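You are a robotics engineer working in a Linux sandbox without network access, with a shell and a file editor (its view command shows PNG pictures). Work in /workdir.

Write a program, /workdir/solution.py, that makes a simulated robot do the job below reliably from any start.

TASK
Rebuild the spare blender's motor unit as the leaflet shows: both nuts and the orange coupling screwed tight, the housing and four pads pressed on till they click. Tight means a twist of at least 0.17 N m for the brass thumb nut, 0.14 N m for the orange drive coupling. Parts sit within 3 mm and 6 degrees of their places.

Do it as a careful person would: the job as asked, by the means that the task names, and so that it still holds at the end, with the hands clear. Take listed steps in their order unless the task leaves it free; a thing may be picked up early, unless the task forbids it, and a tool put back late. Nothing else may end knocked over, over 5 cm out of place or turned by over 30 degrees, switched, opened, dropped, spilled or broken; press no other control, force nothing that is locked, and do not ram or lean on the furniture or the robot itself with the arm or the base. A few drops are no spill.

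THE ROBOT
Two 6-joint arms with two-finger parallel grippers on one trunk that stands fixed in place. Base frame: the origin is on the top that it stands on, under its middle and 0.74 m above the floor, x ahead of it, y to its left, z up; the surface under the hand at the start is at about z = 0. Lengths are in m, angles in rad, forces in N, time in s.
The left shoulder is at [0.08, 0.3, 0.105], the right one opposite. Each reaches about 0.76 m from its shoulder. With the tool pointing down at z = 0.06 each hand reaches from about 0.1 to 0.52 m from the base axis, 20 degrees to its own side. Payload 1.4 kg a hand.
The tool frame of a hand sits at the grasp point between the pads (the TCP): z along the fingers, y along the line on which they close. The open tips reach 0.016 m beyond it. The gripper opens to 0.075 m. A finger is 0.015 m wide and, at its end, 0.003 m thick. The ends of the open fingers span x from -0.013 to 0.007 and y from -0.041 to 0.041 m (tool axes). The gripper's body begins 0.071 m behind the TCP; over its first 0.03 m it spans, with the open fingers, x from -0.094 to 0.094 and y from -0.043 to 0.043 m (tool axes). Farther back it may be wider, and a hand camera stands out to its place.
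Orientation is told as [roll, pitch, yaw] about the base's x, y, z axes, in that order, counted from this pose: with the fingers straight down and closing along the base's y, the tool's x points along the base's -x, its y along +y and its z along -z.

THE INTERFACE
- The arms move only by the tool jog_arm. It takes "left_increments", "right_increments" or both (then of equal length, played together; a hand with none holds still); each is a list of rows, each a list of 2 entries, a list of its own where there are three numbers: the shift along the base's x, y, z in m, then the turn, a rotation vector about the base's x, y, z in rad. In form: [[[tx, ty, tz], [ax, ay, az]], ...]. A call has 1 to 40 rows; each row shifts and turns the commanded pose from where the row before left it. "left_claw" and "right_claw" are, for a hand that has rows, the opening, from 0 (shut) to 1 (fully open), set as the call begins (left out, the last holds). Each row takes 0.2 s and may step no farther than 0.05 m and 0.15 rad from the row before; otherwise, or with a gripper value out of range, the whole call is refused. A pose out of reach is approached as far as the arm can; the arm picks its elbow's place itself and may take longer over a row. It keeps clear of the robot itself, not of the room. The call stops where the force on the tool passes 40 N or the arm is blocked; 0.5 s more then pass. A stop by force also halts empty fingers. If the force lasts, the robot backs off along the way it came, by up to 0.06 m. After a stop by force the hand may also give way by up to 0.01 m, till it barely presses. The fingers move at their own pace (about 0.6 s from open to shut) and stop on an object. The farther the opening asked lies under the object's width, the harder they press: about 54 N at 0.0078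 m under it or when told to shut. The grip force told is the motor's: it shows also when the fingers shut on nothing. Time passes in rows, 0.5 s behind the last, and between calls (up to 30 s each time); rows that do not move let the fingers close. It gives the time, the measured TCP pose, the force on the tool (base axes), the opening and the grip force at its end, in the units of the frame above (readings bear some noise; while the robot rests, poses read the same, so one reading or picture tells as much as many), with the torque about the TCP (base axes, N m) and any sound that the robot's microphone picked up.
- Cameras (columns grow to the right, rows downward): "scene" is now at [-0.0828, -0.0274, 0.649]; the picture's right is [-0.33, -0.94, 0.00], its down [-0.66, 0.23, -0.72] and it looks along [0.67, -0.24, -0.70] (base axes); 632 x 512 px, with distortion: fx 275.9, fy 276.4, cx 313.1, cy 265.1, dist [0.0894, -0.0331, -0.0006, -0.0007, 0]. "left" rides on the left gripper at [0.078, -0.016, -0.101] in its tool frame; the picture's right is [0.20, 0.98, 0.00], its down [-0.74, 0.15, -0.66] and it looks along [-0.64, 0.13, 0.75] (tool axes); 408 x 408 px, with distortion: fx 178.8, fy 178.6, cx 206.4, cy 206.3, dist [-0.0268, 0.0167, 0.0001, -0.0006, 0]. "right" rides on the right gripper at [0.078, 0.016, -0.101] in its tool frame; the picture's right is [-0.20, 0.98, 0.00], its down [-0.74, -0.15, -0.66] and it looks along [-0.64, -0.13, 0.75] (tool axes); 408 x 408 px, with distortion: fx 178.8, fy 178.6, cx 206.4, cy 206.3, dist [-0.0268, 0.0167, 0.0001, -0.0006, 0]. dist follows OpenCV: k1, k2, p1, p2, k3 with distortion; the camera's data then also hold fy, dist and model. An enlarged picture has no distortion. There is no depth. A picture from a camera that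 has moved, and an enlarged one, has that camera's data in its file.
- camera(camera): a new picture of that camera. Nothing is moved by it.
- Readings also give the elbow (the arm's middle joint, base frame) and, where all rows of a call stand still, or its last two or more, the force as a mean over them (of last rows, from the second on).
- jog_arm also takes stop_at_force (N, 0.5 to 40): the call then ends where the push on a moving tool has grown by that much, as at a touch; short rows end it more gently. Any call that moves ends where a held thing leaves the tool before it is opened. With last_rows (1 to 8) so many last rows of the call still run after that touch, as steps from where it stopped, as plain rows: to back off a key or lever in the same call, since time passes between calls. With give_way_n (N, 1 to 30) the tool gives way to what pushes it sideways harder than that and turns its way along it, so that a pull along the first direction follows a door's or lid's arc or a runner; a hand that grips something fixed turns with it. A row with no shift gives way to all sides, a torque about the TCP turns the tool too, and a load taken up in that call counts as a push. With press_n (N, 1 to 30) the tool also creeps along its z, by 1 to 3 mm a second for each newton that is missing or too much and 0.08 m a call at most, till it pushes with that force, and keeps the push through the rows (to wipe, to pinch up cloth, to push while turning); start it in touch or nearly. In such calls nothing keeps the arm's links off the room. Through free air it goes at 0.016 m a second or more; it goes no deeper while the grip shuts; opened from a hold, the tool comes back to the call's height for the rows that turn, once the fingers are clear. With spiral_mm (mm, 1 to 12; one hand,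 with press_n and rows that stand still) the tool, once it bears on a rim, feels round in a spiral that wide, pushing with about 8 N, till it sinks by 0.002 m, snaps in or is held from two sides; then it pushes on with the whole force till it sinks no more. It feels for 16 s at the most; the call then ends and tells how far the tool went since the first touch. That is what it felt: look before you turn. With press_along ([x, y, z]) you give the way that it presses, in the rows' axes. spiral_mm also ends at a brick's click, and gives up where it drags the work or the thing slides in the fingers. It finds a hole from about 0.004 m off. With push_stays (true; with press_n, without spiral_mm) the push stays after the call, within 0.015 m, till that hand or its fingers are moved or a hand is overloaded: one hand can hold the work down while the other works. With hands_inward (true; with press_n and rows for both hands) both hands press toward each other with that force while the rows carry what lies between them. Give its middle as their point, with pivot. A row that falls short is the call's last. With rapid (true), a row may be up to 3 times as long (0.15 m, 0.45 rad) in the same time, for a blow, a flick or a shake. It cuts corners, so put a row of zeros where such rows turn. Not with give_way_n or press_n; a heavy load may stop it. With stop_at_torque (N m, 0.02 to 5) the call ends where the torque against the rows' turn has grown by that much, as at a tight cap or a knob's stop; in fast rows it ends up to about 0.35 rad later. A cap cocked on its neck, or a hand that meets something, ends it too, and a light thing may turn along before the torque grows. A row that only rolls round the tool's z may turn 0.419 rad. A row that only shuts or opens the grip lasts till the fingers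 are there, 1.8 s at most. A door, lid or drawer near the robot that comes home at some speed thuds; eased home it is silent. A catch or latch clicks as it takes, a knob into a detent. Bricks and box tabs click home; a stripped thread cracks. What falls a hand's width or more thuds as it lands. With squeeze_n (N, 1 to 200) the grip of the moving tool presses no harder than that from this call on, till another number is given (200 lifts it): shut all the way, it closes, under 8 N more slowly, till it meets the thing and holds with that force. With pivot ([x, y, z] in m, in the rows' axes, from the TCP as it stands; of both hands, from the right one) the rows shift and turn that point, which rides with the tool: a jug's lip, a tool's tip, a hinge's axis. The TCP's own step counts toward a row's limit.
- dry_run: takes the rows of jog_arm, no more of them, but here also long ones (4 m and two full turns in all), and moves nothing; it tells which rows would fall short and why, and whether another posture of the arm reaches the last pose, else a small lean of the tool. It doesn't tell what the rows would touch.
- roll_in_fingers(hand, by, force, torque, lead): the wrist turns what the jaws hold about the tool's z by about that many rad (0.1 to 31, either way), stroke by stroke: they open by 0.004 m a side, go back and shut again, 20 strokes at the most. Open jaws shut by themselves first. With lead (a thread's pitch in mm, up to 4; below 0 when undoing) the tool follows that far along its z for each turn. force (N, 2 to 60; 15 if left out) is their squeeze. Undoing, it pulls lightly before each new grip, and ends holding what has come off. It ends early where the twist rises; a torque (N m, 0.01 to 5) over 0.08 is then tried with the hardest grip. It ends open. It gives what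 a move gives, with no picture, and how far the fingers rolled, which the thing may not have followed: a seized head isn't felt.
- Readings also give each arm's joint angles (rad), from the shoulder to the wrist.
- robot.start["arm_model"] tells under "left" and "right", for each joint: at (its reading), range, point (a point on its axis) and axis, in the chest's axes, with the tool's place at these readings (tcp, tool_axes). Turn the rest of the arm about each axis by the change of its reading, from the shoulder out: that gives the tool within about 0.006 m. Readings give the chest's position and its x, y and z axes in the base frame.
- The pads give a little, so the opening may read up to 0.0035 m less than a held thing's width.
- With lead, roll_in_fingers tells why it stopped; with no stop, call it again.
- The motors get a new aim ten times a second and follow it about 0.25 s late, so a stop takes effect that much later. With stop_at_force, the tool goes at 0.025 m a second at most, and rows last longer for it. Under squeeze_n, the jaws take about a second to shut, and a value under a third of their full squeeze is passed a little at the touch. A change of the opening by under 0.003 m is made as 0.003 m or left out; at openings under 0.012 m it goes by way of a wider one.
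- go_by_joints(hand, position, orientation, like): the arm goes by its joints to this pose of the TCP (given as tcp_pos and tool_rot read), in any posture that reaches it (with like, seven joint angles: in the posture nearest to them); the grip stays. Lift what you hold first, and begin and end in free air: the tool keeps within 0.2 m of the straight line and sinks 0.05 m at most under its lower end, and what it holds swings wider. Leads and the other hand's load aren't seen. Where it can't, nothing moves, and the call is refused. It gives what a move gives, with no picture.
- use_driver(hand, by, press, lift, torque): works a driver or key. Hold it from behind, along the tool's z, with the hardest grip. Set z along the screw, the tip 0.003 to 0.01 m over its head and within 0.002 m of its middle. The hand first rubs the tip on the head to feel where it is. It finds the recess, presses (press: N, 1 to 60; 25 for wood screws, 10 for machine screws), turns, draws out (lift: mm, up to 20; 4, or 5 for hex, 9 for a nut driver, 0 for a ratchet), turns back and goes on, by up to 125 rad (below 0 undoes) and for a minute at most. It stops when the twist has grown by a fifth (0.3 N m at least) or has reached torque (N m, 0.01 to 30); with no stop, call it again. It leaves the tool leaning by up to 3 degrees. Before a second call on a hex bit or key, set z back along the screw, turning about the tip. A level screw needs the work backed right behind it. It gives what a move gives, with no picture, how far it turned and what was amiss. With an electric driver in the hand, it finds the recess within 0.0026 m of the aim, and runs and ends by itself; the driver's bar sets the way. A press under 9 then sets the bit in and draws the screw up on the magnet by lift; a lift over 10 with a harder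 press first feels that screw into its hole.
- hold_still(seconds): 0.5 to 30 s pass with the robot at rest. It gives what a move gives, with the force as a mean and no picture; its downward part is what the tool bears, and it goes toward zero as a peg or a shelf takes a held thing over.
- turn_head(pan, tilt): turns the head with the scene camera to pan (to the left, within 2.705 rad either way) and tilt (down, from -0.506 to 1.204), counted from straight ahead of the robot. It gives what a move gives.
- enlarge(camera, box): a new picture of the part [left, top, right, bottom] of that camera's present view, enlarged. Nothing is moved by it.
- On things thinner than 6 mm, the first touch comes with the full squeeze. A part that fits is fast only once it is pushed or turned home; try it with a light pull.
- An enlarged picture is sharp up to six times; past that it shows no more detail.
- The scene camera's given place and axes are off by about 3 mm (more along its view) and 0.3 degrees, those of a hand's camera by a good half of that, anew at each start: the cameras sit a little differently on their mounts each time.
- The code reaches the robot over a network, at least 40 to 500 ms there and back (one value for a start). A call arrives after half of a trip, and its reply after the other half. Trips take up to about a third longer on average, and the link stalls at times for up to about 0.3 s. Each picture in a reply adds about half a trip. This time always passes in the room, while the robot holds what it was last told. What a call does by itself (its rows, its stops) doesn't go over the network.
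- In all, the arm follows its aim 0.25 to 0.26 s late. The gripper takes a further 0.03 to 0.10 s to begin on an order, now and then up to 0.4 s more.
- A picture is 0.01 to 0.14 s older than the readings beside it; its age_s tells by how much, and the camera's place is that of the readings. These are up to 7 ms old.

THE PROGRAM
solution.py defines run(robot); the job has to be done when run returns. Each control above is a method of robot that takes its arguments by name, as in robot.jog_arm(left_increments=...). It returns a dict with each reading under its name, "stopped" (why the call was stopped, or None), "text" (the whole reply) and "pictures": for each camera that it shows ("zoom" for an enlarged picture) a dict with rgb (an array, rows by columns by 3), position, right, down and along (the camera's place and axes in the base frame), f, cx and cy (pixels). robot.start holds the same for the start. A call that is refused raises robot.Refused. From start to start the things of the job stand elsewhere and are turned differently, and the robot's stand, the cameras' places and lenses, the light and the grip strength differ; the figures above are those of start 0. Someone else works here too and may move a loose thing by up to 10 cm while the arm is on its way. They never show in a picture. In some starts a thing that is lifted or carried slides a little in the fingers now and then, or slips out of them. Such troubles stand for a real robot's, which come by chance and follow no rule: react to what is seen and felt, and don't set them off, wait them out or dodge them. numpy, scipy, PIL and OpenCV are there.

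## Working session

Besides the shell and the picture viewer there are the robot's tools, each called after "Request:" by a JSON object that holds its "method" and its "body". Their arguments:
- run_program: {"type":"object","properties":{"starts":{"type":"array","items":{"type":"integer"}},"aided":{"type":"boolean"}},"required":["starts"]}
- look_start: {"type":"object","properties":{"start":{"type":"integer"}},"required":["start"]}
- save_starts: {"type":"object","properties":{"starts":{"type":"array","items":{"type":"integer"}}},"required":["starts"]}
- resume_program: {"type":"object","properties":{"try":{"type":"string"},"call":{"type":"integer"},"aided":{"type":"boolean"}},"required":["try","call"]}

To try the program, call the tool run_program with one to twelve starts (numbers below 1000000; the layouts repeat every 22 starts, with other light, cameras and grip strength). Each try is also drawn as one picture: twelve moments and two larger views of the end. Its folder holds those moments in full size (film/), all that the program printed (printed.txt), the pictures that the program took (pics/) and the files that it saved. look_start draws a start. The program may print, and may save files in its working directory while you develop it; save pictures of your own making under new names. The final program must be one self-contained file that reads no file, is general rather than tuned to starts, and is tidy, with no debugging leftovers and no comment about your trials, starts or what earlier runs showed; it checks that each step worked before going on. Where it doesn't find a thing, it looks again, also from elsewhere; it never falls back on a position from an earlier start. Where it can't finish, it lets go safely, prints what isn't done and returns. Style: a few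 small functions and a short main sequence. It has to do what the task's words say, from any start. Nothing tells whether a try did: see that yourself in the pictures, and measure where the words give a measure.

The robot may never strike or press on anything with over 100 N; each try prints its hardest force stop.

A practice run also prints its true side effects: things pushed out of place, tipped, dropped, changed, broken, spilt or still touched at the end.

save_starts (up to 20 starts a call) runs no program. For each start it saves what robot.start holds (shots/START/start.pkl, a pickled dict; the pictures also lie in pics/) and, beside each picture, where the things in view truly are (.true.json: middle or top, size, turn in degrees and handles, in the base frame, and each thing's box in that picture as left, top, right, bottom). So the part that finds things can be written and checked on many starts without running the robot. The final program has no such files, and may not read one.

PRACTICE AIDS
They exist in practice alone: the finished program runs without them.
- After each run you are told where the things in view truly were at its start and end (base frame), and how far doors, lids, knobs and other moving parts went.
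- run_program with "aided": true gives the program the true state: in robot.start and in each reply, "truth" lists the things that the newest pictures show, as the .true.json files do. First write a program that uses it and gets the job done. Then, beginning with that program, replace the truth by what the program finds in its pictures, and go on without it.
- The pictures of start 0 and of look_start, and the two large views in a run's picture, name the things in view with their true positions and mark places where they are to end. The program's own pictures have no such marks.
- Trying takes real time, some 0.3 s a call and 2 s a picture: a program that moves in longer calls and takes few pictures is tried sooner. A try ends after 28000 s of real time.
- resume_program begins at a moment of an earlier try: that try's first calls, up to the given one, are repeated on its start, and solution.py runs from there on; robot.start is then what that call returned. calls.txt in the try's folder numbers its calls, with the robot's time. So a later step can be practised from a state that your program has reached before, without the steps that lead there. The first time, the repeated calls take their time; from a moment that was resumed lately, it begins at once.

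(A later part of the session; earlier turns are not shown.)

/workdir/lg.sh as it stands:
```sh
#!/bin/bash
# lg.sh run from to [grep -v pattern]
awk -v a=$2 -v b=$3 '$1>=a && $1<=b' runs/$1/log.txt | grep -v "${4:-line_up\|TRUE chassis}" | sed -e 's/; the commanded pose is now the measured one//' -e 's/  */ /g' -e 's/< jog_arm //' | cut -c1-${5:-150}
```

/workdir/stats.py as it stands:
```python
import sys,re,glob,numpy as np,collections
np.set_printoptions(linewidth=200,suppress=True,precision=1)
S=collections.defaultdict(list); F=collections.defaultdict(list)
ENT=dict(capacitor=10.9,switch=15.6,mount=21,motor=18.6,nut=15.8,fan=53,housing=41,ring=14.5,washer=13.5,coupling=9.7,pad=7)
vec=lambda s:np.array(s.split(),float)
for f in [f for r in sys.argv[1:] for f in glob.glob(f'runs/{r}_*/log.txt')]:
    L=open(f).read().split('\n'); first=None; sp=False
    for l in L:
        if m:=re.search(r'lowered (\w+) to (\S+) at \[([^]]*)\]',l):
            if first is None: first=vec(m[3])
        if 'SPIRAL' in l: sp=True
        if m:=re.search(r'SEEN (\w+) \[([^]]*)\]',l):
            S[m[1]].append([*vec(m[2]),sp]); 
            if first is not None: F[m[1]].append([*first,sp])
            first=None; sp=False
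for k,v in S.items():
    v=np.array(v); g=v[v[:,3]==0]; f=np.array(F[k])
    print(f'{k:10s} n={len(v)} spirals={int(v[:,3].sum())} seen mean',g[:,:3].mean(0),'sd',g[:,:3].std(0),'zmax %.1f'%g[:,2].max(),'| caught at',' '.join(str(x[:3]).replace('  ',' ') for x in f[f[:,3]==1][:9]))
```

Request:
{"method": "run_program", "body": {"starts": [2,6,8,10,11,13,15,18,19,21], "aided": true}}

```text
start 2: the program ran to its end; ended at 1375 s after 768 calls; force stops 0; side effects: none; picture: runs/023_start2/film.png
truly, at the start (base frame, m): blender chassis middle [0.348, 0.065, 0.044], turned -75.0 degrees; speed switch block middle [0.345, 0.25, 0.029], turned -90.0 degrees; yellow capacitor middle [0.35, 0.33, 0.029], turned -90.0 degrees; red rubber mount middle [0.265, 0.4, 0.013], turned -90.0 degrees; red rubber mount middle [0.265, 0.34, 0.013], turned -90.0 degrees; red rubber mount middle [0.265, 0.28, 0.013], turned -90.0 degrees; red rubber mount middle [0.265, 0.22, 0.013], turned -90.0 degrees; blender motor middle [0.45, 0.27, 0.072], turned -90.0 degrees; blue cooling fan middle [0.455, 0.41, 0.018], turned -90.0 degrees; cream seat ring middle [0.306, -0.249, 0.014], turned -87.0 degrees; green washer middle [0.4, -0.404, 0.018], turned -87.0 degrees; brass thumb nut middle [0.35, 0.44, 0.015], turned -90.0 degrees; brass thumb nut middle [0.35, 0.385, 0.015], turned -90.0 degrees; cream housing middle [0.437, -0.251, 0.067], turned -87.0 degrees; grey jug pad middle [0.244, -0.208, 0.016], turned -87.0 degrees; grey jug pad middle [0.247, -0.268, 0.016], turned -87.0 degrees
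truly, at the end (base frame, m): blender chassis middle [0.348, 0.065, 0.044], turned -75.0 degrees; speed switch block middle [0.28, 0.046, 0.035], turned -74.0 degrees; cream seat ring middle [0.348, 0.064, 0.124], turned -48.0 degrees; green washer middle [0.348, 0.065, 0.134], turned -16.0 degrees; cream housing middle [0.348, 0.065, 0.073], turned -74.0 degrees; grey jug pad middle [0.378, 0.119, 0.126], turned -4.0 degrees; grey jug pad middle [0.317, 0.011, 0.126], turned -3.0 degrees; grey jug pad middle [0.402, 0.034, 0.126], turned 71.0 degrees; grey jug pad middle [0.293, 0.095, 0.126], turned 38.0 degrees; orange drive coupling middle [0.348, 0.066, 0.145], turned -17.0 degrees

start 6: the program ran to its end; ended at 1552 s after 812 calls; force stops 0; side effects: none; picture: runs/023_start6/film.png
truly, at the start (base frame, m): blender chassis middle [0.302, 0.103, 0.044], turned -101.0 degrees; speed switch block middle [0.292, 0.289, 0.029], turned -94.0 degrees; yellow capacitor middle [0.302, 0.368, 0.029], turned -94.0 degrees; red rubber mount middle [0.221, 0.444, 0.013], turned -94.0 degrees; red rubber mount middle [0.217, 0.384, 0.013], turned -94.0 degrees; red rubber mount middle [0.214, 0.324, 0.013], turned -94.0 degrees; red rubber mount middle [0.21, 0.264, 0.013], turned -94.0 degrees; blender motor middle [0.398, 0.302, 0.072], turned -94.0 degrees; blue cooling fan middle [0.412, 0.441, 0.018], turned -94.0 degrees; cream seat ring middle [0.28, -0.176, 0.014], turned -92.0 degrees; green washer middle [0.361, -0.339, 0.018], turned -92.0 degrees; brass thumb nut middle [0.309, 0.478, 0.015], turned -94.0 degrees; brass thumb nut middle [0.305, 0.423, 0.015], turned -94.0 degrees; cream housing middle [0.41, -0.19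, 0.067], turned -92.0 degrees; grey jug pad middle [0.222, -0.13, 0.016], turned -92.0 degrees; grey jug pad middle [0.22, -0.19, 0.016], turned -92.0 degrees
truly, at the end (base frame, m): blender chassis middle [0.302, 0.103, 0.044], turned -101.0 degrees; speed switch block middle [0.232, 0.116, 0.035], turned -101.0 degrees; cream seat ring middle [0.301, 0.104, 0.124], turned -11.0 degrees; cream housing middle [0.302, 0.103, 0.073], turned -101.0 degrees; grey jug pad middle [0.353, 0.138, 0.126], turned -51.0 degrees; grey jug pad middle [0.251, 0.068, 0.126], turned -25.0 degrees; grey jug pad middle [0.337, 0.052, 0.126], turned 58.0 degrees; grey jug pad middle [0.267, 0.154, 0.126], turned 87.0 degrees; orange drive coupling middle [0.303, 0.103, 0.145], turned 21.0 degrees

start 8: the program ran to its end; ended at 1174 s after 754 calls; force stops 0; side effects: none; picture: runs/023_start8/film.png
truly, at the start (base frame, m): blender chassis middle [0.378, -0.211, 0.044], turned -116.0 degrees; speed switch block middle [0.347, 0.046, 0.029], turned -89.0 degrees; yellow capacitor middle [0.35, 0.126, 0.029], turned -89.0 degrees; red rubber mount middle [0.265, 0.195, 0.013], turned -89.0 degrees; red rubber mount middle [0.265, 0.135, 0.013], turned -89.0 degrees; red rubber mount middle [0.266, 0.075, 0.013], turned -89.0 degrees; red rubber mount middle [0.267, 0.015, 0.013], turned -89.0 degrees; blender motor middle [0.451, 0.067, 0.072], turned -89.0 degrees; blue cooling fan middle [0.455, 0.207, 0.018], turned -89.0 degrees; cream seat ring middle [0.313, -0.451, 0.014], turned -94.0 degrees; green washer middle [0.386, -0.616, 0.018], turned -94.0 degrees; brass thumb nut middle [0.349, 0.236, 0.015], turned -89.0 degrees;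 brass thumb nut middle [0.35, 0.181, 0.015], turned -89.0 degrees; cream housing middle [0.442, -0.47, 0.067], turned -94.0 degrees; grey jug pad middle [0.257, -0.401, 0.016], turned -94.0 degrees; grey jug pad middle [0.252, -0.461, 0.016], turned -94.0 degrees
truly, at the end (base frame, m): blender chassis middle [0.378, -0.211, 0.044], turned -116.0 degrees; speed switch block middle [0.315, -0.18, 0.035], turned -116.0 degrees; yellow capacitor middle [0.425, -0.234, 0.035], turned -134.0 degrees; blender motor middle [0.377, -0.211, 0.082], turned -116.0 degrees; blue cooling fan middle [0.377, -0.212, 0.101], turned 145.0 degrees; cream seat ring middle [0.377, -0.211, 0.124], turned -47.0 degrees; brass thumb nut middle [0.338, -0.243, 0.079], turned -177.0 degrees; brass thumb nut middle [0.418, -0.179, 0.079], turned 142.0 degrees; cream housing middle [0.378, -0.211, 0.073], turned -116.0 degrees; grey jug pad middle [0.436, -0.191, 0.126], turned -87.0 degrees; grey jug pad middle [0.319, -0.231, 0.126], turned -41.0 degrees; grey jug pad middle [0.398, -0.27, 0.126], turned -40.0 degrees; grey jug pad middle [0.357, -0.152, 0.126], turned -10.0 degrees; orange drive coupling middle [0.377, -0.211, 0.145], turned -94.0 degrees

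start 10: the program ran to its end; ended at 1251 s after 787 calls; force stops 0; side effects: none; picture: runs/023_start10/film.png
truly, at the start (base frame, m): blender chassis middle [0.369, -0.221, 0.044], turned -99.0 degrees; speed switch block middle [0.362, 0.049, 0.029], turned -90.0 degrees; yellow capacitor middle [0.366, 0.129, 0.029], turned -90.0 degrees; red rubber mount middle [0.281, 0.199, 0.013], turned -90.0 degrees; red rubber mount middle [0.281, 0.139, 0.013], turned -90.0 degrees; red rubber mount middle [0.281, 0.079, 0.013], turned -90.0 degrees; red rubber mount middle [0.281, 0.019, 0.013], turned -90.0 degrees; blender motor middle [0.466, 0.069, 0.072], turned -90.0 degrees; blue cooling fan middle [0.471, 0.209, 0.018], turned -90.0 degrees; cream seat ring middle [0.302, -0.445, 0.014], turned -93.0 degrees; brass thumb nut middle [0.366, 0.239, 0.015], turned -90.0 degrees; brass thumb nut middle [0.366, 0.184, 0.015], turned -90.0 degrees; cream housing middle [0.431, -0.461, 0.067], turned -93.0 degrees; grey jug pad middle [0.244, -0.397, 0.016], turned -93.0 degrees; grey jug pad middle [0.241, -0.457, 0.016], turned -93.0 degrees; grey jug pad middle [0.238, -0.517, 0.016], turned -93.0 degrees
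truly, at the end (base frame, m): blender chassis middle [0.369, -0.221, 0.044], turned -99.0 degrees; speed switch block middle [0.3, -0.21, 0.035], turned -99.0 degrees; yellow capacitor middle [0.42, -0.229, 0.035], turned -123.0 degrees; blender motor middle [0.368, -0.221, 0.082], turned -99.0 degrees; blue cooling fan middle [0.367, -0.221, 0.101], turned 144.0 degrees; cream seat ring middle [0.369, -0.221, 0.124], turned -47.0 degrees; brass thumb nut middle [0.34, -0.262, 0.079], turned -132.0 degrees; brass thumb nut middle [0.398, -0.179, 0.079], turned 158.0 degrees; cream housing middle [0.369, -0.221, 0.073], turned -99.0 degrees; grey jug pad middle [0.419, -0.184, 0.126], turned -46.0 degrees; grey jug pad middle [0.319, -0.257, 0.126], turned -44.0 degrees; grey jug pad middle [0.406, -0.271, 0.126], turned -35.0 degrees; grey jug pad middle [0.332, -0.17, 0.126], turned -9.0 degrees; orange drive coupling middle [0.368, -0.221, 0.145], turned -96.0 degrees; small teal t-shirt middle [0.372, 0.349, 0.04], its own corners (two of the hem, then the upper outer ends) [[0.363, 0.414, 0.005], [0.372, 0.356, 0.005], [0.263, 0.313, 0.005], [0.444, 0.402, 0.005]], the middle of its top edge [0.347, 0.303, 0.012], 16% lying open

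start 11: the program ran to its end; ended at 1257 s after 821 calls; force stops 0; side effects: none; picture: runs/023_start11/film.png
truly, at the start (base frame, m): blender chassis middle [0.355, 0.068, 0.044], turned -88.0 degrees; speed switch block middle [0.345, 0.25, 0.029], turned -90.0 degrees; yellow capacitor middle [0.35, 0.33, 0.029], turned -90.0 degrees; red rubber mount middle [0.265, 0.4, 0.013], turned -90.0 degrees; red rubber mount middle [0.265, 0.34, 0.013], turned -90.0 degrees; red rubber mount middle [0.265, 0.28, 0.013], turned -90.0 degrees; red rubber mount middle [0.265, 0.22, 0.013], turned -90.0 degrees; blender motor middle [0.45, 0.27, 0.072], turned -90.0 degrees; blue cooling fan middle [0.455, 0.41, 0.018], turned -90.0 degrees; cream seat ring middle [0.311, -0.214, 0.014], turned -86.0 degrees; green washer middle [0.408, -0.367, 0.018], turned -86.0 degrees; brass thumb nut middle [0.35, 0.44, 0.015], turned -90.0 degrees; brass thumb nut middle [0.35, 0.385, 0.015], turned -90.0 degrees; cream housing middle [0.442, -0.214, 0.067], turned -86.0 degrees; grey jug pad middle [0.248, -0.174, 0.016], turned -86.0 degrees; grey jug pad middle [0.253, -0.233, 0.016], turned -86.0 degrees
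truly, at the end (base frame, m): blender chassis middle [0.355, 0.068, 0.044], turned -88.0 degrees; speed switch block middle [0.285, 0.066, 0.035], turned -88.0 degrees; cream seat ring middle [0.355, 0.069, 0.124], turned -1.0 degrees; green washer middle [0.354, 0.069, 0.134], turned -20.0 degrees; cream housing middle [0.355, 0.068, 0.073], turned -88.0 degrees; grey jug pad middle [0.397, 0.114, 0.126], turned -55.0 degrees; grey jug pad middle [0.312, 0.023, 0.126], turned -6.0 degrees; grey jug pad middle [0.4, 0.026, 0.126], turned 17.0 degrees; grey jug pad middle [0.309, 0.111, 0.126], turned 35.0 degrees; orange drive coupling middle [0.354, 0.069, 0.145], turned -26.0 degrees

start 13: the program ran to its end; ended at 1493 s after 827 calls; force stops 0; side effects: none; picture: runs/023_start13/film.png
truly, at the start (base frame, m): blender chassis middle [0.376, -0.218, 0.044], turned -116.0 degrees; speed switch block middle [0.345, 0.05, 0.029], turned -90.0 degrees; yellow capacitor middle [0.35, 0.13, 0.029], turned -90.0 degrees; red rubber mount middle [0.265, 0.2, 0.013], turned -90.0 degrees; red rubber mount middle [0.265, 0.14, 0.013], turned -90.0 degrees; red rubber mount middle [0.265, 0.08, 0.013], turned -90.0 degrees; red rubber mount middle [0.265, 0.02, 0.013], turned -90.0 degrees; blender motor middle [0.45, 0.07, 0.072], turned -90.0 degrees; blue cooling fan middle [0.455, 0.21, 0.018], turned -90.0 degrees; cream seat ring middle [0.306, -0.439, 0.014], turned -86.0 degrees; green washer middle [0.401, -0.594, 0.018], turned -86.0 degrees; brass thumb nut middle [0.35, 0.24, 0.015], turned -90.0 degrees; brass thumb nut middle [0.35, 0.185, 0.015], turned -90.0 degrees; cream housing middle [0.436, -0.441, 0.067],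 turned -86.0 degrees; grey jug pad middle [0.243, -0.398, 0.016], turned -86.0 degrees; grey jug pad middle [0.247, -0.458, 0.016], turned -86.0 degrees
truly, at the end (base frame, m): blender chassis middle [0.375, -0.218, 0.044], turned -117.0 degrees; speed switch block middle [0.312, -0.187, 0.035], turned -117.0 degrees; yellow capacitor middle [0.422, -0.241, 0.035], turned -137.0 degrees; blender motor middle [0.374, -0.218, 0.082], turned -117.0 degrees; blue cooling fan middle [0.375, -0.219, 0.101], turned 142.0 degrees; cream seat ring middle [0.375, -0.218, 0.124], turned -42.0 degrees; brass thumb nut middle [0.335, -0.249, 0.079], turned 166.0 degrees; brass thumb nut middle [0.415, -0.186, 0.079], turned 133.0 degrees; cream housing middle [0.375, -0.218, 0.073], turned -117.0 degrees; grey jug pad middle [0.434, -0.198, 0.126], turned -8.0 degrees; grey jug pad middle [0.316, -0.237, 0.126], turned -32.0 degrees; grey jug pad middle [0.395, -0.277, 0.126], turned -33.0 degrees; grey jug pad middle [0.355, -0.159, 0.126], turned -5.0 degrees; orange drive coupling middle [0.374, -0.218, 0.145], turned -26.0 degrees; small teal t-shirt middle [0.373, 0.35, 0.039], its own corners (two of the hem, then the upper outer ends) [[0.363, 0.414, 0.005], [0.372, 0.357, 0.005], [0.263, 0.313, 0.005], [0.444, 0.402, 0.005]], the middle of its top edge [0.347, 0.303, 0.012], 16% lying open; washing basket middle [0.355, 0.355, 0.045], turned 180.0 degrees

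start 15: the program ran to its end; ended at 1722 s after 1004 calls; force stops 0; side effects: none; picture: runs/023_start15/film.png
truly, at the start (base frame, m): blender chassis middle [0.325, 0.072, 0.044], turned -62.0 degrees; speed switch block middle [0.307, 0.293, 0.029], turned -90.0 degrees; yellow capacitor middle [0.312, 0.373, 0.029], turned -90.0 degrees; red rubber mount middle [0.226, 0.323, 0.013], turned -90.0 degrees; red rubber mount middle [0.226, 0.263, 0.013], turned -90.0 degrees; blender motor middle [0.411, 0.312, 0.072], turned -90.0 degrees; blue cooling fan middle [0.417, 0.452, 0.018], turned -90.0 degrees; cream seat ring middle [0.269, -0.187, 0.014], turned -88.0 degrees; green washer middle [0.358, -0.344, 0.018], turned -88.0 degrees; brass thumb nut middle [0.312, 0.483, 0.015], turned -90.0 degrees; brass thumb nut middle [0.312, 0.428, 0.015], turned -90.0 degrees; cream housing middle [0.399, -0.193, 0.067], turned -88.0 degrees; grey jug pad middle [0.207, -0.143, 0.016], turned -88.0 degrees; grey jug pad middle [0.209, -0.203, 0.016], turned -88.0 degrees; grey jug pad middle [0.211, -0.263, 0.016], turned -88.0 degrees; grey jug pad middle [0.212, -0.323, 0.016], turned -88.0 degrees
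truly, at the end (base frame, m): blender chassis middle [0.326, 0.072, 0.044], turned -63.0 degrees; speed switch block middle [0.264, 0.04, 0.035], turned -63.0 degrees; cream seat ring middle [0.326, 0.071, 0.124], turned -64.0 degrees; cream housing middle [0.326, 0.072, 0.073], turned -63.0 degrees; grey jug pad middle [0.344, 0.131, 0.126], turned -47.0 degrees; grey jug pad middle [0.307, 0.013, 0.126], turned -36.0 degrees; grey jug pad middle [0.385, 0.053, 0.126], turned -48.0 degrees; grey jug pad middle [0.266, 0.091, 0.126], turned 73.0 degrees; orange drive coupling middle [0.326, 0.073, 0.145], turned -62.0 degrees
gave up nut the nut does not come tight

start 18: the program ran to its end; ended at 1716 s after 830 calls; force stops 0; side effects: none; picture: runs/023_start18/film.png
truly, at the start (base frame, m): blender chassis middle [0.37, -0.212, 0.044], turned -110.0 degrees; speed switch block middle [0.345, 0.044, 0.029], turned -92.0 degrees; yellow capacitor middle [0.352, 0.123, 0.029], turned -92.0 degrees; red rubber mount middle [0.269, 0.196, 0.013], turned -92.0 degrees; red rubber mount middle [0.267, 0.136, 0.013], turned -92.0 degrees; red rubber mount middle [0.265, 0.076, 0.013], turned -92.0 degrees; red rubber mount middle [0.263, 0.016, 0.013], turned -92.0 degrees; blender motor middle [0.45, 0.06, 0.072], turned -92.0 degrees; blue cooling fan middle [0.459, 0.2, 0.018], turned -92.0 degrees; cream seat ring middle [0.331, -0.448, 0.014], turned -90.0 degrees; green washer middle [0.414, -0.608, 0.018], turned -90.0 degrees; brass thumb nut middle [0.355, 0.233, 0.015], turned -92.0 degrees; brass thumb nut middle [0.354, 0.178, 0.015], turned -92.0 degrees; cream housing middle [0.461, -0.459, 0.067], turned -90.0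 degrees; grey jug pad middle [0.271, -0.402, 0.016], turned -90.0 degrees; grey jug pad middle [0.271, -0.462, 0.016], turned -90.0 degrees
truly, at the end (base frame, m): blender chassis middle [0.37, -0.212, 0.044], turned -111.0 degrees; speed switch block middle [0.304, -0.188, 0.035], turned -111.0 degrees; yellow capacitor middle [0.419, -0.231, 0.035], turned -135.0 degrees; blender motor middle [0.369, -0.213, 0.082], turned -111.0 degrees; blue cooling fan middle [0.368, -0.213, 0.101], turned -156.0 degrees; cream seat ring middle [0.369, -0.212, 0.124], turned -45.0 degrees; brass thumb nut middle [0.333, -0.247, 0.079], turned 156.0 degrees; brass thumb nut middle [0.407, -0.177, 0.079], turned 147.0 degrees; cream housing middle [0.37, -0.212, 0.073], turned -111.0 degrees; grey jug pad middle [0.427, -0.187, 0.126], turned -45.0 degrees; grey jug pad middle [0.313, -0.238, 0.126], turned -39.0 degrees; grey jug pad middle [0.395, -0.269, 0.126], turned -37.0 degrees; grey jug pad middle [0.345, -0.155, 0.126], turned -8.0 degrees; orange drive coupling middle [0.369, -0.213, 0.145], turned -79.0 degrees; small teal t-shirt middle [0.372, 0.349, 0.04], its own corners (two of the hem, then the upper outer ends) [[0.363, 0.414, 0.005], [0.372, 0.356, 0.005], [0.263, 0.313, 0.005], [0.444, 0.402, 0.005]], the middle of its top edge [0.347, 0.303, 0.012], 16% lying open

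start 19: the program ran to its end; ended at 1289 s after 737 calls; force stops 0; side effects: none; picture: runs/023_start19/film.png
truly, at the start (base frame, m): blender chassis middle [0.378, -0.204, 0.044], turned -104.0 degrees; speed switch block middle [0.355, 0.038, 0.029], turned -92.0 degrees; yellow capacitor middle [0.362, 0.118, 0.029], turned -92.0 degrees; red rubber mount middle [0.279, 0.19, 0.013], turned -92.0 degrees; red rubber mount middle [0.277, 0.13, 0.013], turned -92.0 degrees; red rubber mount middle [0.276, 0.07, 0.013], turned -92.0 degrees; red rubber mount middle [0.274, 0.01, 0.013], turned -92.0 degrees; blender motor middle [0.46, 0.055, 0.072], turned -92.0 degrees; blue cooling fan middle [0.469, 0.195, 0.018], turned -92.0 degrees; cream seat ring middle [0.307, -0.453, 0.014], turned -90.0 degrees; green washer middle [0.39, -0.614, 0.018], turned -90.0 degrees; brass thumb nut middle [0.365, 0.228, 0.015], turned -92.0 degrees; brass thumb nut middle [0.364, 0.173, 0.015], turned -92.0 degrees; cream housing middle [0.436, -0.464, 0.067], turned -90.0 degrees; grey jug pad middle [0.247, -0.408, 0.016], turned -90.0 degrees; grey jug pad middle [0.246, -0.468, 0.016], turned -90.0 degrees
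truly, at the end (base frame, m): blender chassis middle [0.378, -0.204, 0.044], turned -104.0 degrees; speed switch block middle [0.309, -0.187, 0.035], turned -104.0 degrees; yellow capacitor middle [0.429, -0.217, 0.035], turned -133.0 degrees; blender motor middle [0.377, -0.205, 0.082], turned -104.0 degrees; blue cooling fan middle [0.377, -0.204, 0.101], turned 145.0 degrees; cream seat ring middle [0.377, -0.205, 0.124], turned -41.0 degrees; brass thumb nut middle [0.345, -0.244, 0.079], turned -163.0 degrees; brass thumb nut middle [0.41, -0.165, 0.079], turned 127.0 degrees; cream housing middle [0.378, -0.204, 0.073], turned -104.0 degrees; grey jug pad middle [0.431, -0.172, 0.126], turned -40.0 degrees; grey jug pad middle [0.324, -0.236, 0.126], turned -33.0 degrees; grey jug pad middle [0.41, -0.258, 0.126], turned -28.0 degrees; grey jug pad middle [0.346, -0.151, 0.126], turned -3.0 degrees; orange drive coupling middle [0.377, -0.205, 0.145], turned -70.0 degrees; small teal t-shirt middle [0.371, 0.349, 0.04], its own corners (two of the hem, then the upper outer ends) [[0.363, 0.414, 0.005], [0.372, 0.356, 0.005], [0.263, 0.313, 0.005], [0.444, 0.402, 0.005]], the middle of its top edge [0.347, 0.303, 0.012], 17% lying open

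start 21: the program ran to its end; ended at 1435 s after 773 calls; force stops 0; side effects: none; picture: runs/023_start21/film.png
truly, at the start (base frame, m): blender chassis middle [0.334, 0.078, 0.044], turned -112.0 degrees; speed switch block middle [0.301, 0.294, 0.029], turned -89.0 degrees; yellow capacitor middle [0.303, 0.374, 0.029], turned -89.0 degrees; red rubber mount middle [0.217, 0.442, 0.013], turned -89.0 degrees; red rubber mount middle [0.218, 0.382, 0.013], turned -89.0 degrees; red rubber mount middle [0.219, 0.322, 0.013], turned -89.0 degrees; red rubber mount middle [0.221, 0.262, 0.013], turned -89.0 degrees; blender motor middle [0.406, 0.316, 0.072], turned -88.0 degrees; blue cooling fan middle [0.407, 0.456, 0.018], turned -89.0 degrees; cream seat ring middle [0.278, -0.191, 0.014], turned -92.0 degrees; green washer middle [0.357, -0.354, 0.018], turned -92.0 degrees; brass thumb nut middle [0.301, 0.484, 0.015], turned -89.0 degrees; brass thumb nut middle [0.302, 0.429, 0.015], turned -89.0 degrees; cream housing middle [0.407, -0.207, 0.067], turned -92.0 degrees; grey jug pad middle [0.22, -0.144, 0.016], turned -92.0 degrees; grey jug pad middle [0.217, -0.204, 0.016], turned -92.0 degrees
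truly, at the end (base frame, m): blender chassis middle [0.334, 0.078, 0.044], turned -112.0 degrees; speed switch block middle [0.269, 0.104, 0.035], turned -112.0 degrees; cream seat ring middle [0.334, 0.079, 0.124], turned -3.0 degrees; cream housing middle [0.334, 0.078, 0.073], turned -112.0 degrees; grey jug pad middle [0.391, 0.103, 0.126], turned -53.0 degrees; grey jug pad middle [0.277, 0.053, 0.126], turned -110.0 degrees; grey jug pad middle [0.358, 0.021, 0.126], turned -116.0 degrees; grey jug pad middle [0.309, 0.135, 0.126], turned -27.0 degrees; orange drive coupling middle [0.333, 0.079, 0.145], turned -27.0 degrees
```

```bash
cd /workdir; for s in 2 6 8 10 11 13 15 18 19 21; do echo "== $s"; grep -E "TROUBLE|GAVE|CRASH|DONE" runs/023_start$s/log.txt | cut -c1-130; done; python stats.py 023
```

```text
== 2
1374.7 DONE 264220
== 6
1551.8 DONE 262828
== 8
 687.6 TROUBLE the nut does not come tight
1174.2 DONE 290816
== 10
  99.2 TROUBLE the switch is not where it was
1251.3 DONE 295276
== 11
1257.1 DONE 263876
== 13
 103.8 TROUBLE the switch is not where it was
1493.2 DONE 295884
== 15
 465.9 TROUBLE the nut does not come tight
 717.9 TROUBLE the nut does not come tight
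 753.0 TROUBLE the nut does not come tight
 753.0 GAVE UP nut the nut does not come tight
1427.7 TROUBLE the pad is not in the fingers as it was
1596.3 TROUBLE the pad did not click
1630.9 TROUBLE no arm can bring the pad to its place
1722.1 DONE 295088
== 18
 920.0 TROUBLE the nut does not come tight
1715.3 DONE 299748
== 19
1289.0 DONE 259704
== 21
1434.7 DONE 263948
capacitor  n=10 spirals=0 seen mean [0.1 0.2 1.9] sd [0.6 0.2 0.3] zmax 2.3 | caught at 
switch     n=10 spirals=0 seen mean [ 0.6  0.1 -0.8] sd [0.4 0.8 0.5] zmax -0.2 | caught at 
mount      n=41 spirals=11 seen mean [ 0.8  0.  -1. ] sd [0.6 0.7 1. ] zmax 1.2 | caught at [ 0.3 -0.4 26.6] [-0.1 -0.2 26.9] [ 0.4 -0.3 18.4] [ 0.9 -0.4 26. ] [-1.2 -0.3 28. ] [-0.8 -0.3 26.7] [-0.3 0.5 18.7] [ 0.3 0.6 26. ] [-0.8 0.5 26.8]
motor      n=10 spirals=0 seen mean [-0.7  0.2  0.7] sd [0.5 0.5 0.2] zmax 1.1 | caught at 
nut        n=20 spirals=1 seen mean [ 0.2 -0.   7.3] sd [0.4 0.2 0.3] zmax 7.9 | caught at [ 0.4 0.5 16.7]
fan        n=10 spirals=1 seen mean [-0.2  0.   0.9] sd [0.4 0.7 0.5] zmax 1.6 | caught at [-1.2 0.2 50.3]
housing    n=10 spirals=0 seen mean [-0.9 -0.3  2.8] sd [0.4 0.6 0.6] zmax 4.3 | caught at 
ring       n=10 spirals=0 seen mean [-0.4 -0.2  1.7] sd [0.6 0.6 0.2] zmax 2.1 | caught at 
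washer     n=10 spirals=1 seen mean [-0.2 -0.2  6.5] sd [0.8 0.4 1.3] zmax 8.8 | caught at [ 0.5 -0.2 11.8]
coupling   n=11 spirals=3 seen mean [-0.7  0.1  5.2] sd [0.7 0.4 0.2] zmax 5.4 | caught at [0.1 0.5 9.1] [-0.2 -0.5 10.5] [-0.2 -0.5 9.4]
pad        n=40 spirals=9 seen mean [0.6 0.2 2.3] sd [0.7 0.7 0.8] zmax 3.7 | caught at [-1.1 -0.4 4.6] [-0.1 -0.  7.1] [-0.7 0.3 6. ] [-1.3 0.7 8. ] [-0.4 -0.2 6.4] [-0.5 0.7 6.8] [0.4 0.1 8.7] [-0.8 -0.2 7.9] [ 0.2 -0.5 4.7]
```

```bash
cd /workdir && cat > tight.py <<'E'
import sys,re,glob
for d in sorted(glob.glob(f'runs/{sys.argv[1]}_start*'),key=lambda d:int(d.split('start')[1])):
    if len(sys.argv)>2 and d.split('start')[1] not in sys.argv[2:]: continue
    print('==',d[9:]); line=''
    for l in open(d+'/log.txt'):
        w=l.split()
        if len(w)<2: continue
        if w[1]=='strokes':
            if line: print(line)
            line=f'{w[0]} {w[2]} '+re.sub(r'\s+',' ',' '.join(w[3:]))+' '; last=''; seq=False
        elif w[1]=='tighten': line+=f'{float(w[2]):.2f}{"*" if w[3]=="True" else ""} '; seq=True
        elif w[1]=='stroke' and seq: line+=f'|{float(w[2]):.0f} '
        elif w[1]=='YAW' and seq: line+=''.join(w[2:]).replace('0.0','').replace('0.1','1')+' '
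        elif w[1]=='TROUBLE' and line: line+='TROUBLE '
    print(line)
E
python tight.py 023
```

```text
== start2
382.1 left [ 1.3 0.4 -0.1 -2.4] 1.99* 0.26 |39 (174.0,72) 0.03* 0.41* 0.01* 0.03* 1.77 |41 (171.0,72) 0.02* 0.01* 0.01* |41 (171.0,72) 
556.1 left [ 2.1 0. -0.7 -2.8] 1.09* 0.55* 0.43 |40 (157.0,72) 0.08* 0.01* 0.00* |40 (157.0,72) 
989.2 left [ 1.9 0.2 0.5 -1.9] 0.04* 0.53* 0.02* 0.01* 0.01* |20 (-17.0,136) 
== start6
436.5 left [ 1.6 0. 1.4 -0.2] 0.50* 1.04* |38 (-163.0,72) 0.13* 0.02* 0.03* |38 (-175.0,72) 
631.1 left [ 1.8 0. -1.1 -2.9] 1.29* 0.47 |39 (-96.0,72) 0.24* 0.07* 0.11* 0.03* |40 (-109.0,72) 
1133.5 left [ 2.2 0.1 1.2 -1.3] 2.11* 0.03* 0.00* 0.32 |20 (19.0,136) 0.01* 0.03* 0.03* |20 (21.0,136) 
== start8
408.1 right [ 2.1 0. 1.7 -0.4] 0.61* 0.01* 0.01* 0.01* |38 (142.0,72) 
572.1 right [ 1.5 0.4 2.1 -0.4] 2.48 |40 (-136.0,72) 0.17* 1.52* 0.77 |42 (-176.0,72) TROUBLE 
692.8 right [ 1.5 0.4 2. -0.5] 0.00* 0.00* 0.03* |42 (-177.0,72) 
945.7 right [ 1.9 0.2 1.5 -0.9] 0.48* 0.52* 0.98* 0.01* 0.01* 0.01* |21 (-94.0,136) 
== start10
472.5 right [ 2.2 0. 2. -0.2] 0.15* 0.22* 0.34* 0.02* 0.01* 0.01* |38 (158.0,72) 
656.2 right [ 1.5 0.4 1.9 -0.6] 0.60* 1.01* 0.49* 0.05* 0.04* 0.05* |40 (-132.0,72) 
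998.2 right [ 2.2 0.1 1.6 -0.9] 2.28* 0.16 |20 (-76.0,136) 0.32* 0.00* 2.13 |22 (-95.0,136) 0.03* 0.04* 0.26* 0.03* 0.04* 0.02* |23 (-96.0,136) 
== start11
343.9 left [1.4 0. 1.4 0.1] 1.39 |38 (-94.0,72) 1.35 |39 (-152.0,72) 0.08* 0.02* 0.01* |39 (-162.0,72) 
507.8 left [ 1.9 0. -0.9 -2.8] 1.90 |38 (-138.0,72) 0.38* 0.37* 0.02* 0.01* 0.02* |39 (-166.0,72) 
937.2 left [ 1.9 0.2 0.5 -1.9] 0.03* 0.28* 0.05* 0.07* 0.17* 0.01* 0.18* 0.01* |20 (-26.0,136) 
== start13
541.1 right [ 2.1 0. 1.7 -0.4] 0.47* 0.03* 0.03* 0.04* |38 (133.0,72) 
729.8 right [ 1.5 0.4 1.7 -0.8] 1.74* 0.70 |40 (-178.0,72) 2.46 |42 (-179.0,72) 2.45 |45 (179.0,72) 2.45 |47 (178.0,72) 2.45 |50 (176.0,72) 2.44 |52 (175.0,72) 2.44 |54 (173.0,72) 2.45 |57 (172.0,72) 2.44 |59 (171.0,72) 2.44 |62 (169.0,72) -0.02* 0.03* 2.41* 0.10 |64 (166.0,72) -0.00* 0.02* 0.00* |64 (166.0,72) 
1228.8 right [ 2.2 0.1 1.8 -0.8] 0.30* 1.02* 0.17* 0.01* 0.07* 0.01* |19 (-26.0,136) 
== start15
357.9 left [ 0.9 0.4 -0.5 -2.4] 1.89 |38 (-11,72) 0.86* 0.75 |40 (-161.0,72) TROUBLE 
473.4 left [ 0.9 0.4 -0.5 -2.4] 1.90 |41 (-168.0,72) 0.50* 1.39 |43 (-17,72) 0.04* 0.51* 1.34 |45 (-172.0,72) 0.02* 1.86 |47 (-174.0,72) 1.43* 0.45 |49 (-176.0,72) -0.00* 1.88 |51 (-178.0,72) -0.01* 1.87 |53 (-18,72) -0.01* 1.89 |55 (179.0,72) -0.01* 1.88 |56 (177.0,72) -0.01* 1.87 |58 (175.0,72) -0.00* 0.00* 1.85 |60 (174.0,72) 0.02* 1.83 |62 (173.0,72) 1.85 |64 (172.0,72) 1.85 |66 (172.0,72) 1.85 |68 (171.0,72) 1.08 |69 (171.0,72) TROUBLE 
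723.8 left [ 1.5 0.4 0.1 -2.4] 0.94 |70 (171.0,72) TROUBLE 
798.7 left [ 1.6 0.1 -0.6 -2.5] 1.89 |38 (-74.0,72) 0.57* 1.26 |40 (-112.0,72) 0.21* 0.01* 0.01* |40 (-112.0,72) 
1247.0 left [ 1.6 0.3 0.5 -1.9] 0.05* 1.28* 0.03* 0.02* 0.01* |20 (-63.0,136) TROUBLE TROUBLE TROUBLE 
== start18
475.1 right [ 2.1 0. 1.9 -0.2] 1.18* 0.03* 0.02* 0.01* |39 (147.0,72) 
679.9 right [ 1.5 0.4 2. -0.5] 2.49 |40 (-142.0,72) 0.39* 2.07 |42 (174.0,72) 2.49 |45 (172.0,72) 2.50 |47 (171.0,72) 2.50 |50 (17,72) 2.49 |52 (169.0,72) 2.49 |55 (167.0,72) 0.32* 2.18 |57 (165.0,72) 0.30* 0.87 |58 (164.0,72) TROUBLE 
925.5 right [ 1.5 0.4 2. -0.5] 0.31* 2.16 |61 (162.0,72) 0.33* 1.67* 0.49 |63 (16,72) 0.06* 0.31* 2.09 |66 (158.0,72) 2.48 |68 (157.0,72) 0.10* 0.36* 2.01 |71 (156.0,72) 0.02* 0.02* 0.03* |71 (156.0,72) 
1389.9 right [ 2.2 0.1 1.7 -0.8] 2.18* 0.08* 0.17 |20 (-76.0,136) 0.04* 0.40* 0.01* 0.00* 0.01* |20 (-8,136) 
== start19
479.0 right [ 2.2 0. 2. -0.2] 0.79* 0.15* 0.58* 0.16* 0.04* 0.04* |39 (127.0,72) 
667.6 right [ 1.5 0.4 2. -0.5] 2.45* |40 (-139.0,72) 0.10* 0.22* 2.15 |42 (-163.0,72) 0.01* 0.01* 0.01* |42 (-163.0,72) 
1046.9 right [ 2.2 0.1 2. -0.5] 2.11* 0.01* 0.01* 0.01* |20 (-7,136) 
== start21
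453.4 left [ 1.8 0. 1.5 -0.3] 1.74 |39 (-172.0,72) 1.79 |41 (175.0,72) 0.39* 0.02* 0.80* -0.00* -0.00* 0.00* |42 (173.0,72) 
654.2 left [ 1.5 0. -1.3 -2.8] 0.01* -0.00* -0.01* |37 (-95.0,72) 
1084.8 left [ 1.6 0.3 0.5 -1.9] 0.03* 0.38* 0.08* 0.07* 0.02* |20 (-27.0,136) 
```

```bash
cd /workdir && ./lg.sh 023_start13 729 860 "YAW\|line_up" 130 | head -70; ./lg.sh 023_start13 541 640 "YAW\|line_up" 130 | tail -22
```

```text
 729.8 strokes right [ 1.5 0.4 1.7 -0.8]
 735.7 travel right 0 0 [ 3.7 0.3 1.1 -7.9 2. 1.4]
 735.7 look #104 chassis 0.74 d [ 0.7 1. 0.4 1.7 7.3 -2.2] at [ 371.6 -223.1 -0.5]
 741.2 stroke 2.495 [-0.9 1. -1.8] [-0.1, 0.18, 0.07] 0.0219
 746.7 stroke 4.991 [-1. 1.1 -2. ] [-0.12, 0.19, 0.11] 0.0219
 751.8 stroke 7.481 [-1.4 1.4 -1.8] [-0.06, 0.15, 0.11] 0.0213
 757.0 stroke 9.974 [-1.4 1.8 -1.6] [0.13, -0.14, 0.13] 0.0208
 762.1 stroke 12.47 [-0.8 0.8 -1. ] [-0.16, 0.05, 0.09] 0.0208
 767.5 stroke 14.96 [-1.3 0.9 -1.8] [-0.11, 0.11, 0.07] 0.0208
 772.6 stroke 17.45 [-1.8 1.5 -1.6] [0.0, -0.09, 0.12] 0.0208
 777.8 stroke 19.95 [-1.6 1.1 -1.5] [-0.05, 0.01, 0.1] 0.0208
 782.9 stroke 22.44 [-1.5 0.8 -1.5] [0.07, -0.06, 0.05] 0.0213
 788.4 stroke 24.94 [-1.5 1.2 -0.9] [-0.12, 0.15, 0.1] 0.0219
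 793.5 stroke 27.43 [-1.8 1.5 -1.4] [-0.05, 0.18, 0.09] 0.0221
 798.8 stroke 29.91 [-1.6 1.5 -1.2] [-0.01, 0.11, 0.07] 0.0219
 804.0 stroke 32.41 [-1.5 1.4 -1.5] [0.07, 0.09, 0.07] 0.0211
 809.5 stroke 34.9 [-1.9 0.9 -1. ] [-0.11, 0.09, 0.09] 0.0208
 814.6 stroke 37.39 [-1.8 0.8 -0.8] [-0.07, 0.08, 0.06] 0.0208
 818.4 stopped in row 20 (right hand): the torque grew by the amount asked
 826.0 tighten 1.741 True [-0.01, 0.17, -0.07] 0.0203
 831.7 tighten 0.7019 False [-0.07, 0.09, 0.41] 0.0216
 831.7 stroke 39.83 [-1. 1. -0.5] [-0.07, 0.09, 0.41] 0.0216
 843.5 tighten 2.457 False [0.1, -0.07, 0.44] 0.0219
 843.5 stroke 42.28 [-0.1 0.2 -1.3] [0.1, -0.07, 0.44] 0.0219
 854.9 tighten 2.454 False [0.07, -0.04, 0.51] 0.0219
 854.9 stroke 44.72 [ 0.1 -0.2 -1.7] [0.07, -0.04, 0.51] 0.0219
 547.0 look #92 chassis 0.63 d [ 1.1 1.9 3.1 1.7 -3.5 28.2] at [ 374.6 -221.4 2.9]
 553.2 stroke 2.102 [ 0.6 -2.9 -4.2] [-0.14, 0.05, 0.1] 0.0208
 558.2 stroke 4.201 [ 1. -2.9 -2.7] [-0.01, -0.11, 0.1] 0.0219
 562.8 stroke 6.297 [ 0.5 -2.5 -2.8] [-0.03, 0.07, 0.07] 0.0216
 567.2 stroke 8.396 [ 0. -2.4 -2.3] [-0.15, 0.08, 0.1] 0.0208
 571.8 stroke 10.5 [-0.3 -2.5 -2.2] [-0.16, 0.16, 0.07] 0.0216
 576.9 stroke 12.59 [ 1.5 -3. -2.8] [0.0, -0.05, 0.11] 0.0216
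 581.4 stroke 14.69 [ 0.2 -2.4 -2.3] [-0.07, 0.16, 0.08] 0.0208
 586.0 stroke 16.79 [ 0.8 -2.5 -2.8] [-0.01, 0.0, 0.08] 0.0216
 590.6 stroke 18.89 [ 0.6 -2.8 -2.6] [-0.04, -0.11, 0.07] 0.0216
 595.5 stroke 20.98 [ 0.3 -1.9 -2.3] [0.02, 0.21, 0.08] 0.0208
 600.0 stroke 23.08 [ 1.5 -3.1 -1.8] [-0.14, 0.04, 0.07] 0.0216
 604.7 stroke 25.18 [ 0.9 -2.8 -2.5] [-0.08, -0.05, 0.06] 0.0216
 609.2 stroke 27.27 [ 1. -2.4 -2.5] [-0.01, -0.11, 0.06] 0.0208
 614.1 stroke 29.37 [ 1.1 -2.5 -2.2] [0.1, -0.07, 0.07] 0.0216
 618.4 stroke 31.46 [ 0.4 -2.3 -0.9] [-0.01, 0.1, 0.11] 0.0216
 623.0 stroke 33.56 [ 1. -2.5 -3.2] [0.14, -0.19, 0.07] 0.0208
 627.6 stroke 35.65 [ 0.9 -2.8 -1.9] [0.0, -0.03, 0.06] 0.0216
 632.5 stroke 37.74 [ 0.9 -2.1 -2.6] [0.15, -0.1, 0.14] 0.0216
 635.8 stopped in row 8 (right hand): the torque grew by the amount asked
 638.4 tighten 0.4731 True [-0.13, -0.04, -0.18] 0.0205
 638.4 stopped in row 4 (right hand): the torque grew by the amount asked
```

```bash
cd /workdir && ./lg.sh 023_start15 357 490 "line_up" 130 | tail -42;  ./lg.sh 023_start15 715 760 "line_up" 150
```

```text
 357.9 strokes left [ 0.9 0.4 -0.5 -2.4]
 360.9 travel left 0 0 [ 2.1 -2.4 -0.5 -7.6 15.3 7.6]
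 360.9 look #80 chassis 0.59 d [ 0.3 -1. -0.3 -8.5 -9. 2.4] at [334. 71.7 -0.7]
 366.3 stroke 1.899 [ 0.6 0.6 -2.2] [-0.07, -0.04, 0.12] 0.0218
 366.3 YAW (125.0, 0.078)
 370.5 stroke 3.792 [ 0.7 0.2 -1.9] [0.03, 0.14, 0.09] 0.0208
 374.6 stroke 5.693 [ 0.9 0.9 -1.9] [-0.02, 0.06, 0.1] 0.0221
 378.8 stroke 7.588 [ 1. 0.7 -1.2] [-0.15, -0.05, 0.07] 0.0208
 382.8 stroke 9.479 [ 1. 1. -1.6] [-0.08, 0.11, 0.11] 0.0208
 382.8 YAW (66.0, 0.076)
 387.0 stroke 11.37 [ 1.4 1.4 -1.2] [0.01, 0.13, 0.09] 0.0221
 391.0 stroke 13.27 [ 0.5 0.6 -1.8] [0.04, 0.01, 0.1] 0.0208
 395.3 stroke 15.16 [ 1. 0.7 -1.1] [0.04, 0.03, 0.08] 0.0208
 399.3 stroke 17.06 [ 0.7 0.6 -2. ] [0.07, 0.09, 0.04] 0.0208
 399.3 YAW (21.0, 0.075)
 403.5 stroke 18.96 [ 1.1 1.3 -1.1] [0.05, 0.2, 0.09] 0.0221
 407.7 stroke 20.85 [ 0.9 0.9 -0.7] [0.1, 0.13, 0.09] 0.0208
 411.7 stroke 22.75 [ 1.9 2.2 -0.3] [-0.01, 0.09, 0.12] 0.0221
 415.7 stroke 24.65 [ 1. 0.9 -0.8] [0.12, 0.13, 0.12] 0.0208
 415.7 YAW (-66.0, 0.074)
 420.0 stroke 26.54 [ 1.5 1.3 -0.4] [0.0, 0.16, 0.06] 0.0218
 424.0 stroke 28.43 [ 1.7 2.2 -0.4] [0.07, 0.07, 0.09] 0.0218
 428.2 stroke 30.32 [ 1.7 2.1 -0.5] [0.06, 0.05, 0.08] 0.0205
 432.2 stroke 32.22 [ 1.9 2. -0.1] [0.0, 0.16, 0.08] 0.0221
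 432.2 YAW (-131.0, 0.073)
 436.4 stroke 34.12 [ 1.3 1.5 -0.3] [0.11, 0.09, 0.1] 0.0208
 440.4 stroke 36.01 [2.2 2.5 0. ] [0.02, 0.17, 0.09] 0.0218
 450.1 tighten 1.886 False [-0.09, 0.02, 0.07] 0.0205
 450.1 stroke 37.9 [2.6 3.2 0.4] [-0.09, 0.02, 0.07] 0.0205
 451.1 YAW (-110.0, 0.072)
 454.3 stopped in row 11 (left hand): the torque grew by the amount asked
 459.2 tighten 0.8609 True [0.09, -0.15, -0.05] 0.0205
 459.2 stopped in row 17 (left hand): the held thing left the tool
 463.5 tighten 0.7453 False [0.03, -0.01, 0.0] 0
 463.5 stroke 39.5 [ 9.8 17.6 1.5] [0.03, -0.01, 0.0] 0
 464.5 YAW (-161.0, 0.072)
 465.9 TROUBLE the nut does not come tight
 472.1 travel left 0.35 0 [ 2.5 -4.1 -0.7 15.3 10.6 5.9]
 473.4 travel right 0.35 0 [ 0.6 -0.5 -2.5 -3.4 3.3 1.7]
 473.4 unit #81 chassis 0.77 d [-8.4 2.1 -0.6 5.7 2.5 -6. ] at [324.7 74.8 -2.2]
 473.4 survey 19
 473.4 strokes left [ 0.9 0.4 -0.5 -2.4]
 715.5 tighten 1.08 False [0.06, -0.04, 0.03] 0
 715.5 stroke 68.63 [ 1.4 21.5 0.5] [0.06, -0.04, 0.03] 0
 716.5 YAW (171.0, 0.072)
 717.9 TROUBLE the nut does not come tight
 722.5 travel left 0.35 0 [ 2.6 -2.6 -2.5 14. 2.4 -7.7]
 723.8 travel right 0.35 0 [ 0. -0.1 -0.8 -3.3 -0.8 3.6]
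 723.8 unit #83 chassis 0.78 d [-6.8 3.9 -2.1 2.9 -1.1 -1.5] at [324.6 74.9 -2.1]
 723.8 survey 19
 723.8 strokes left [ 1.5 0.4 0.1 -2.4]
 743.9 travel left 0.07 0.000281 [ -1.4 -0.8 11.2 -10. -31.5 9.7]
 743.9 look #84 chassis 0.65 d [ 7.6 -4. 1.7 0.8 -16.6 -5.4] at [330.8 70.6 1.7]
 747.4 stopped in row 12 (left hand): the held thing left the tool
 750.6 tighten 0.9418 False [0.08, 0.06, 0.02] 0
 750.6 stroke 69.56 [-11.9 18.4 -3.6] [0.08, 0.06, 0.02] 0
 751.6 YAW (171.0, 0.072)
 753.0 TROUBLE the nut does not come tight
 753.0 GAVE UP nut the nut does not come tight
 753.0 TRUE chassis [[0.325, 0.072], [0.0, 0.088], -63.0, 0]
 753.0 TRUE nut [[0.324, 0.123], [0.072, 0.086], 171.0, 0]
 754.3 CHECKPOINT before nut call 437
 754.3 plan nut left 0.8738
 754.3 relay [160. -20. 0.] 0.2616 0.4599
```

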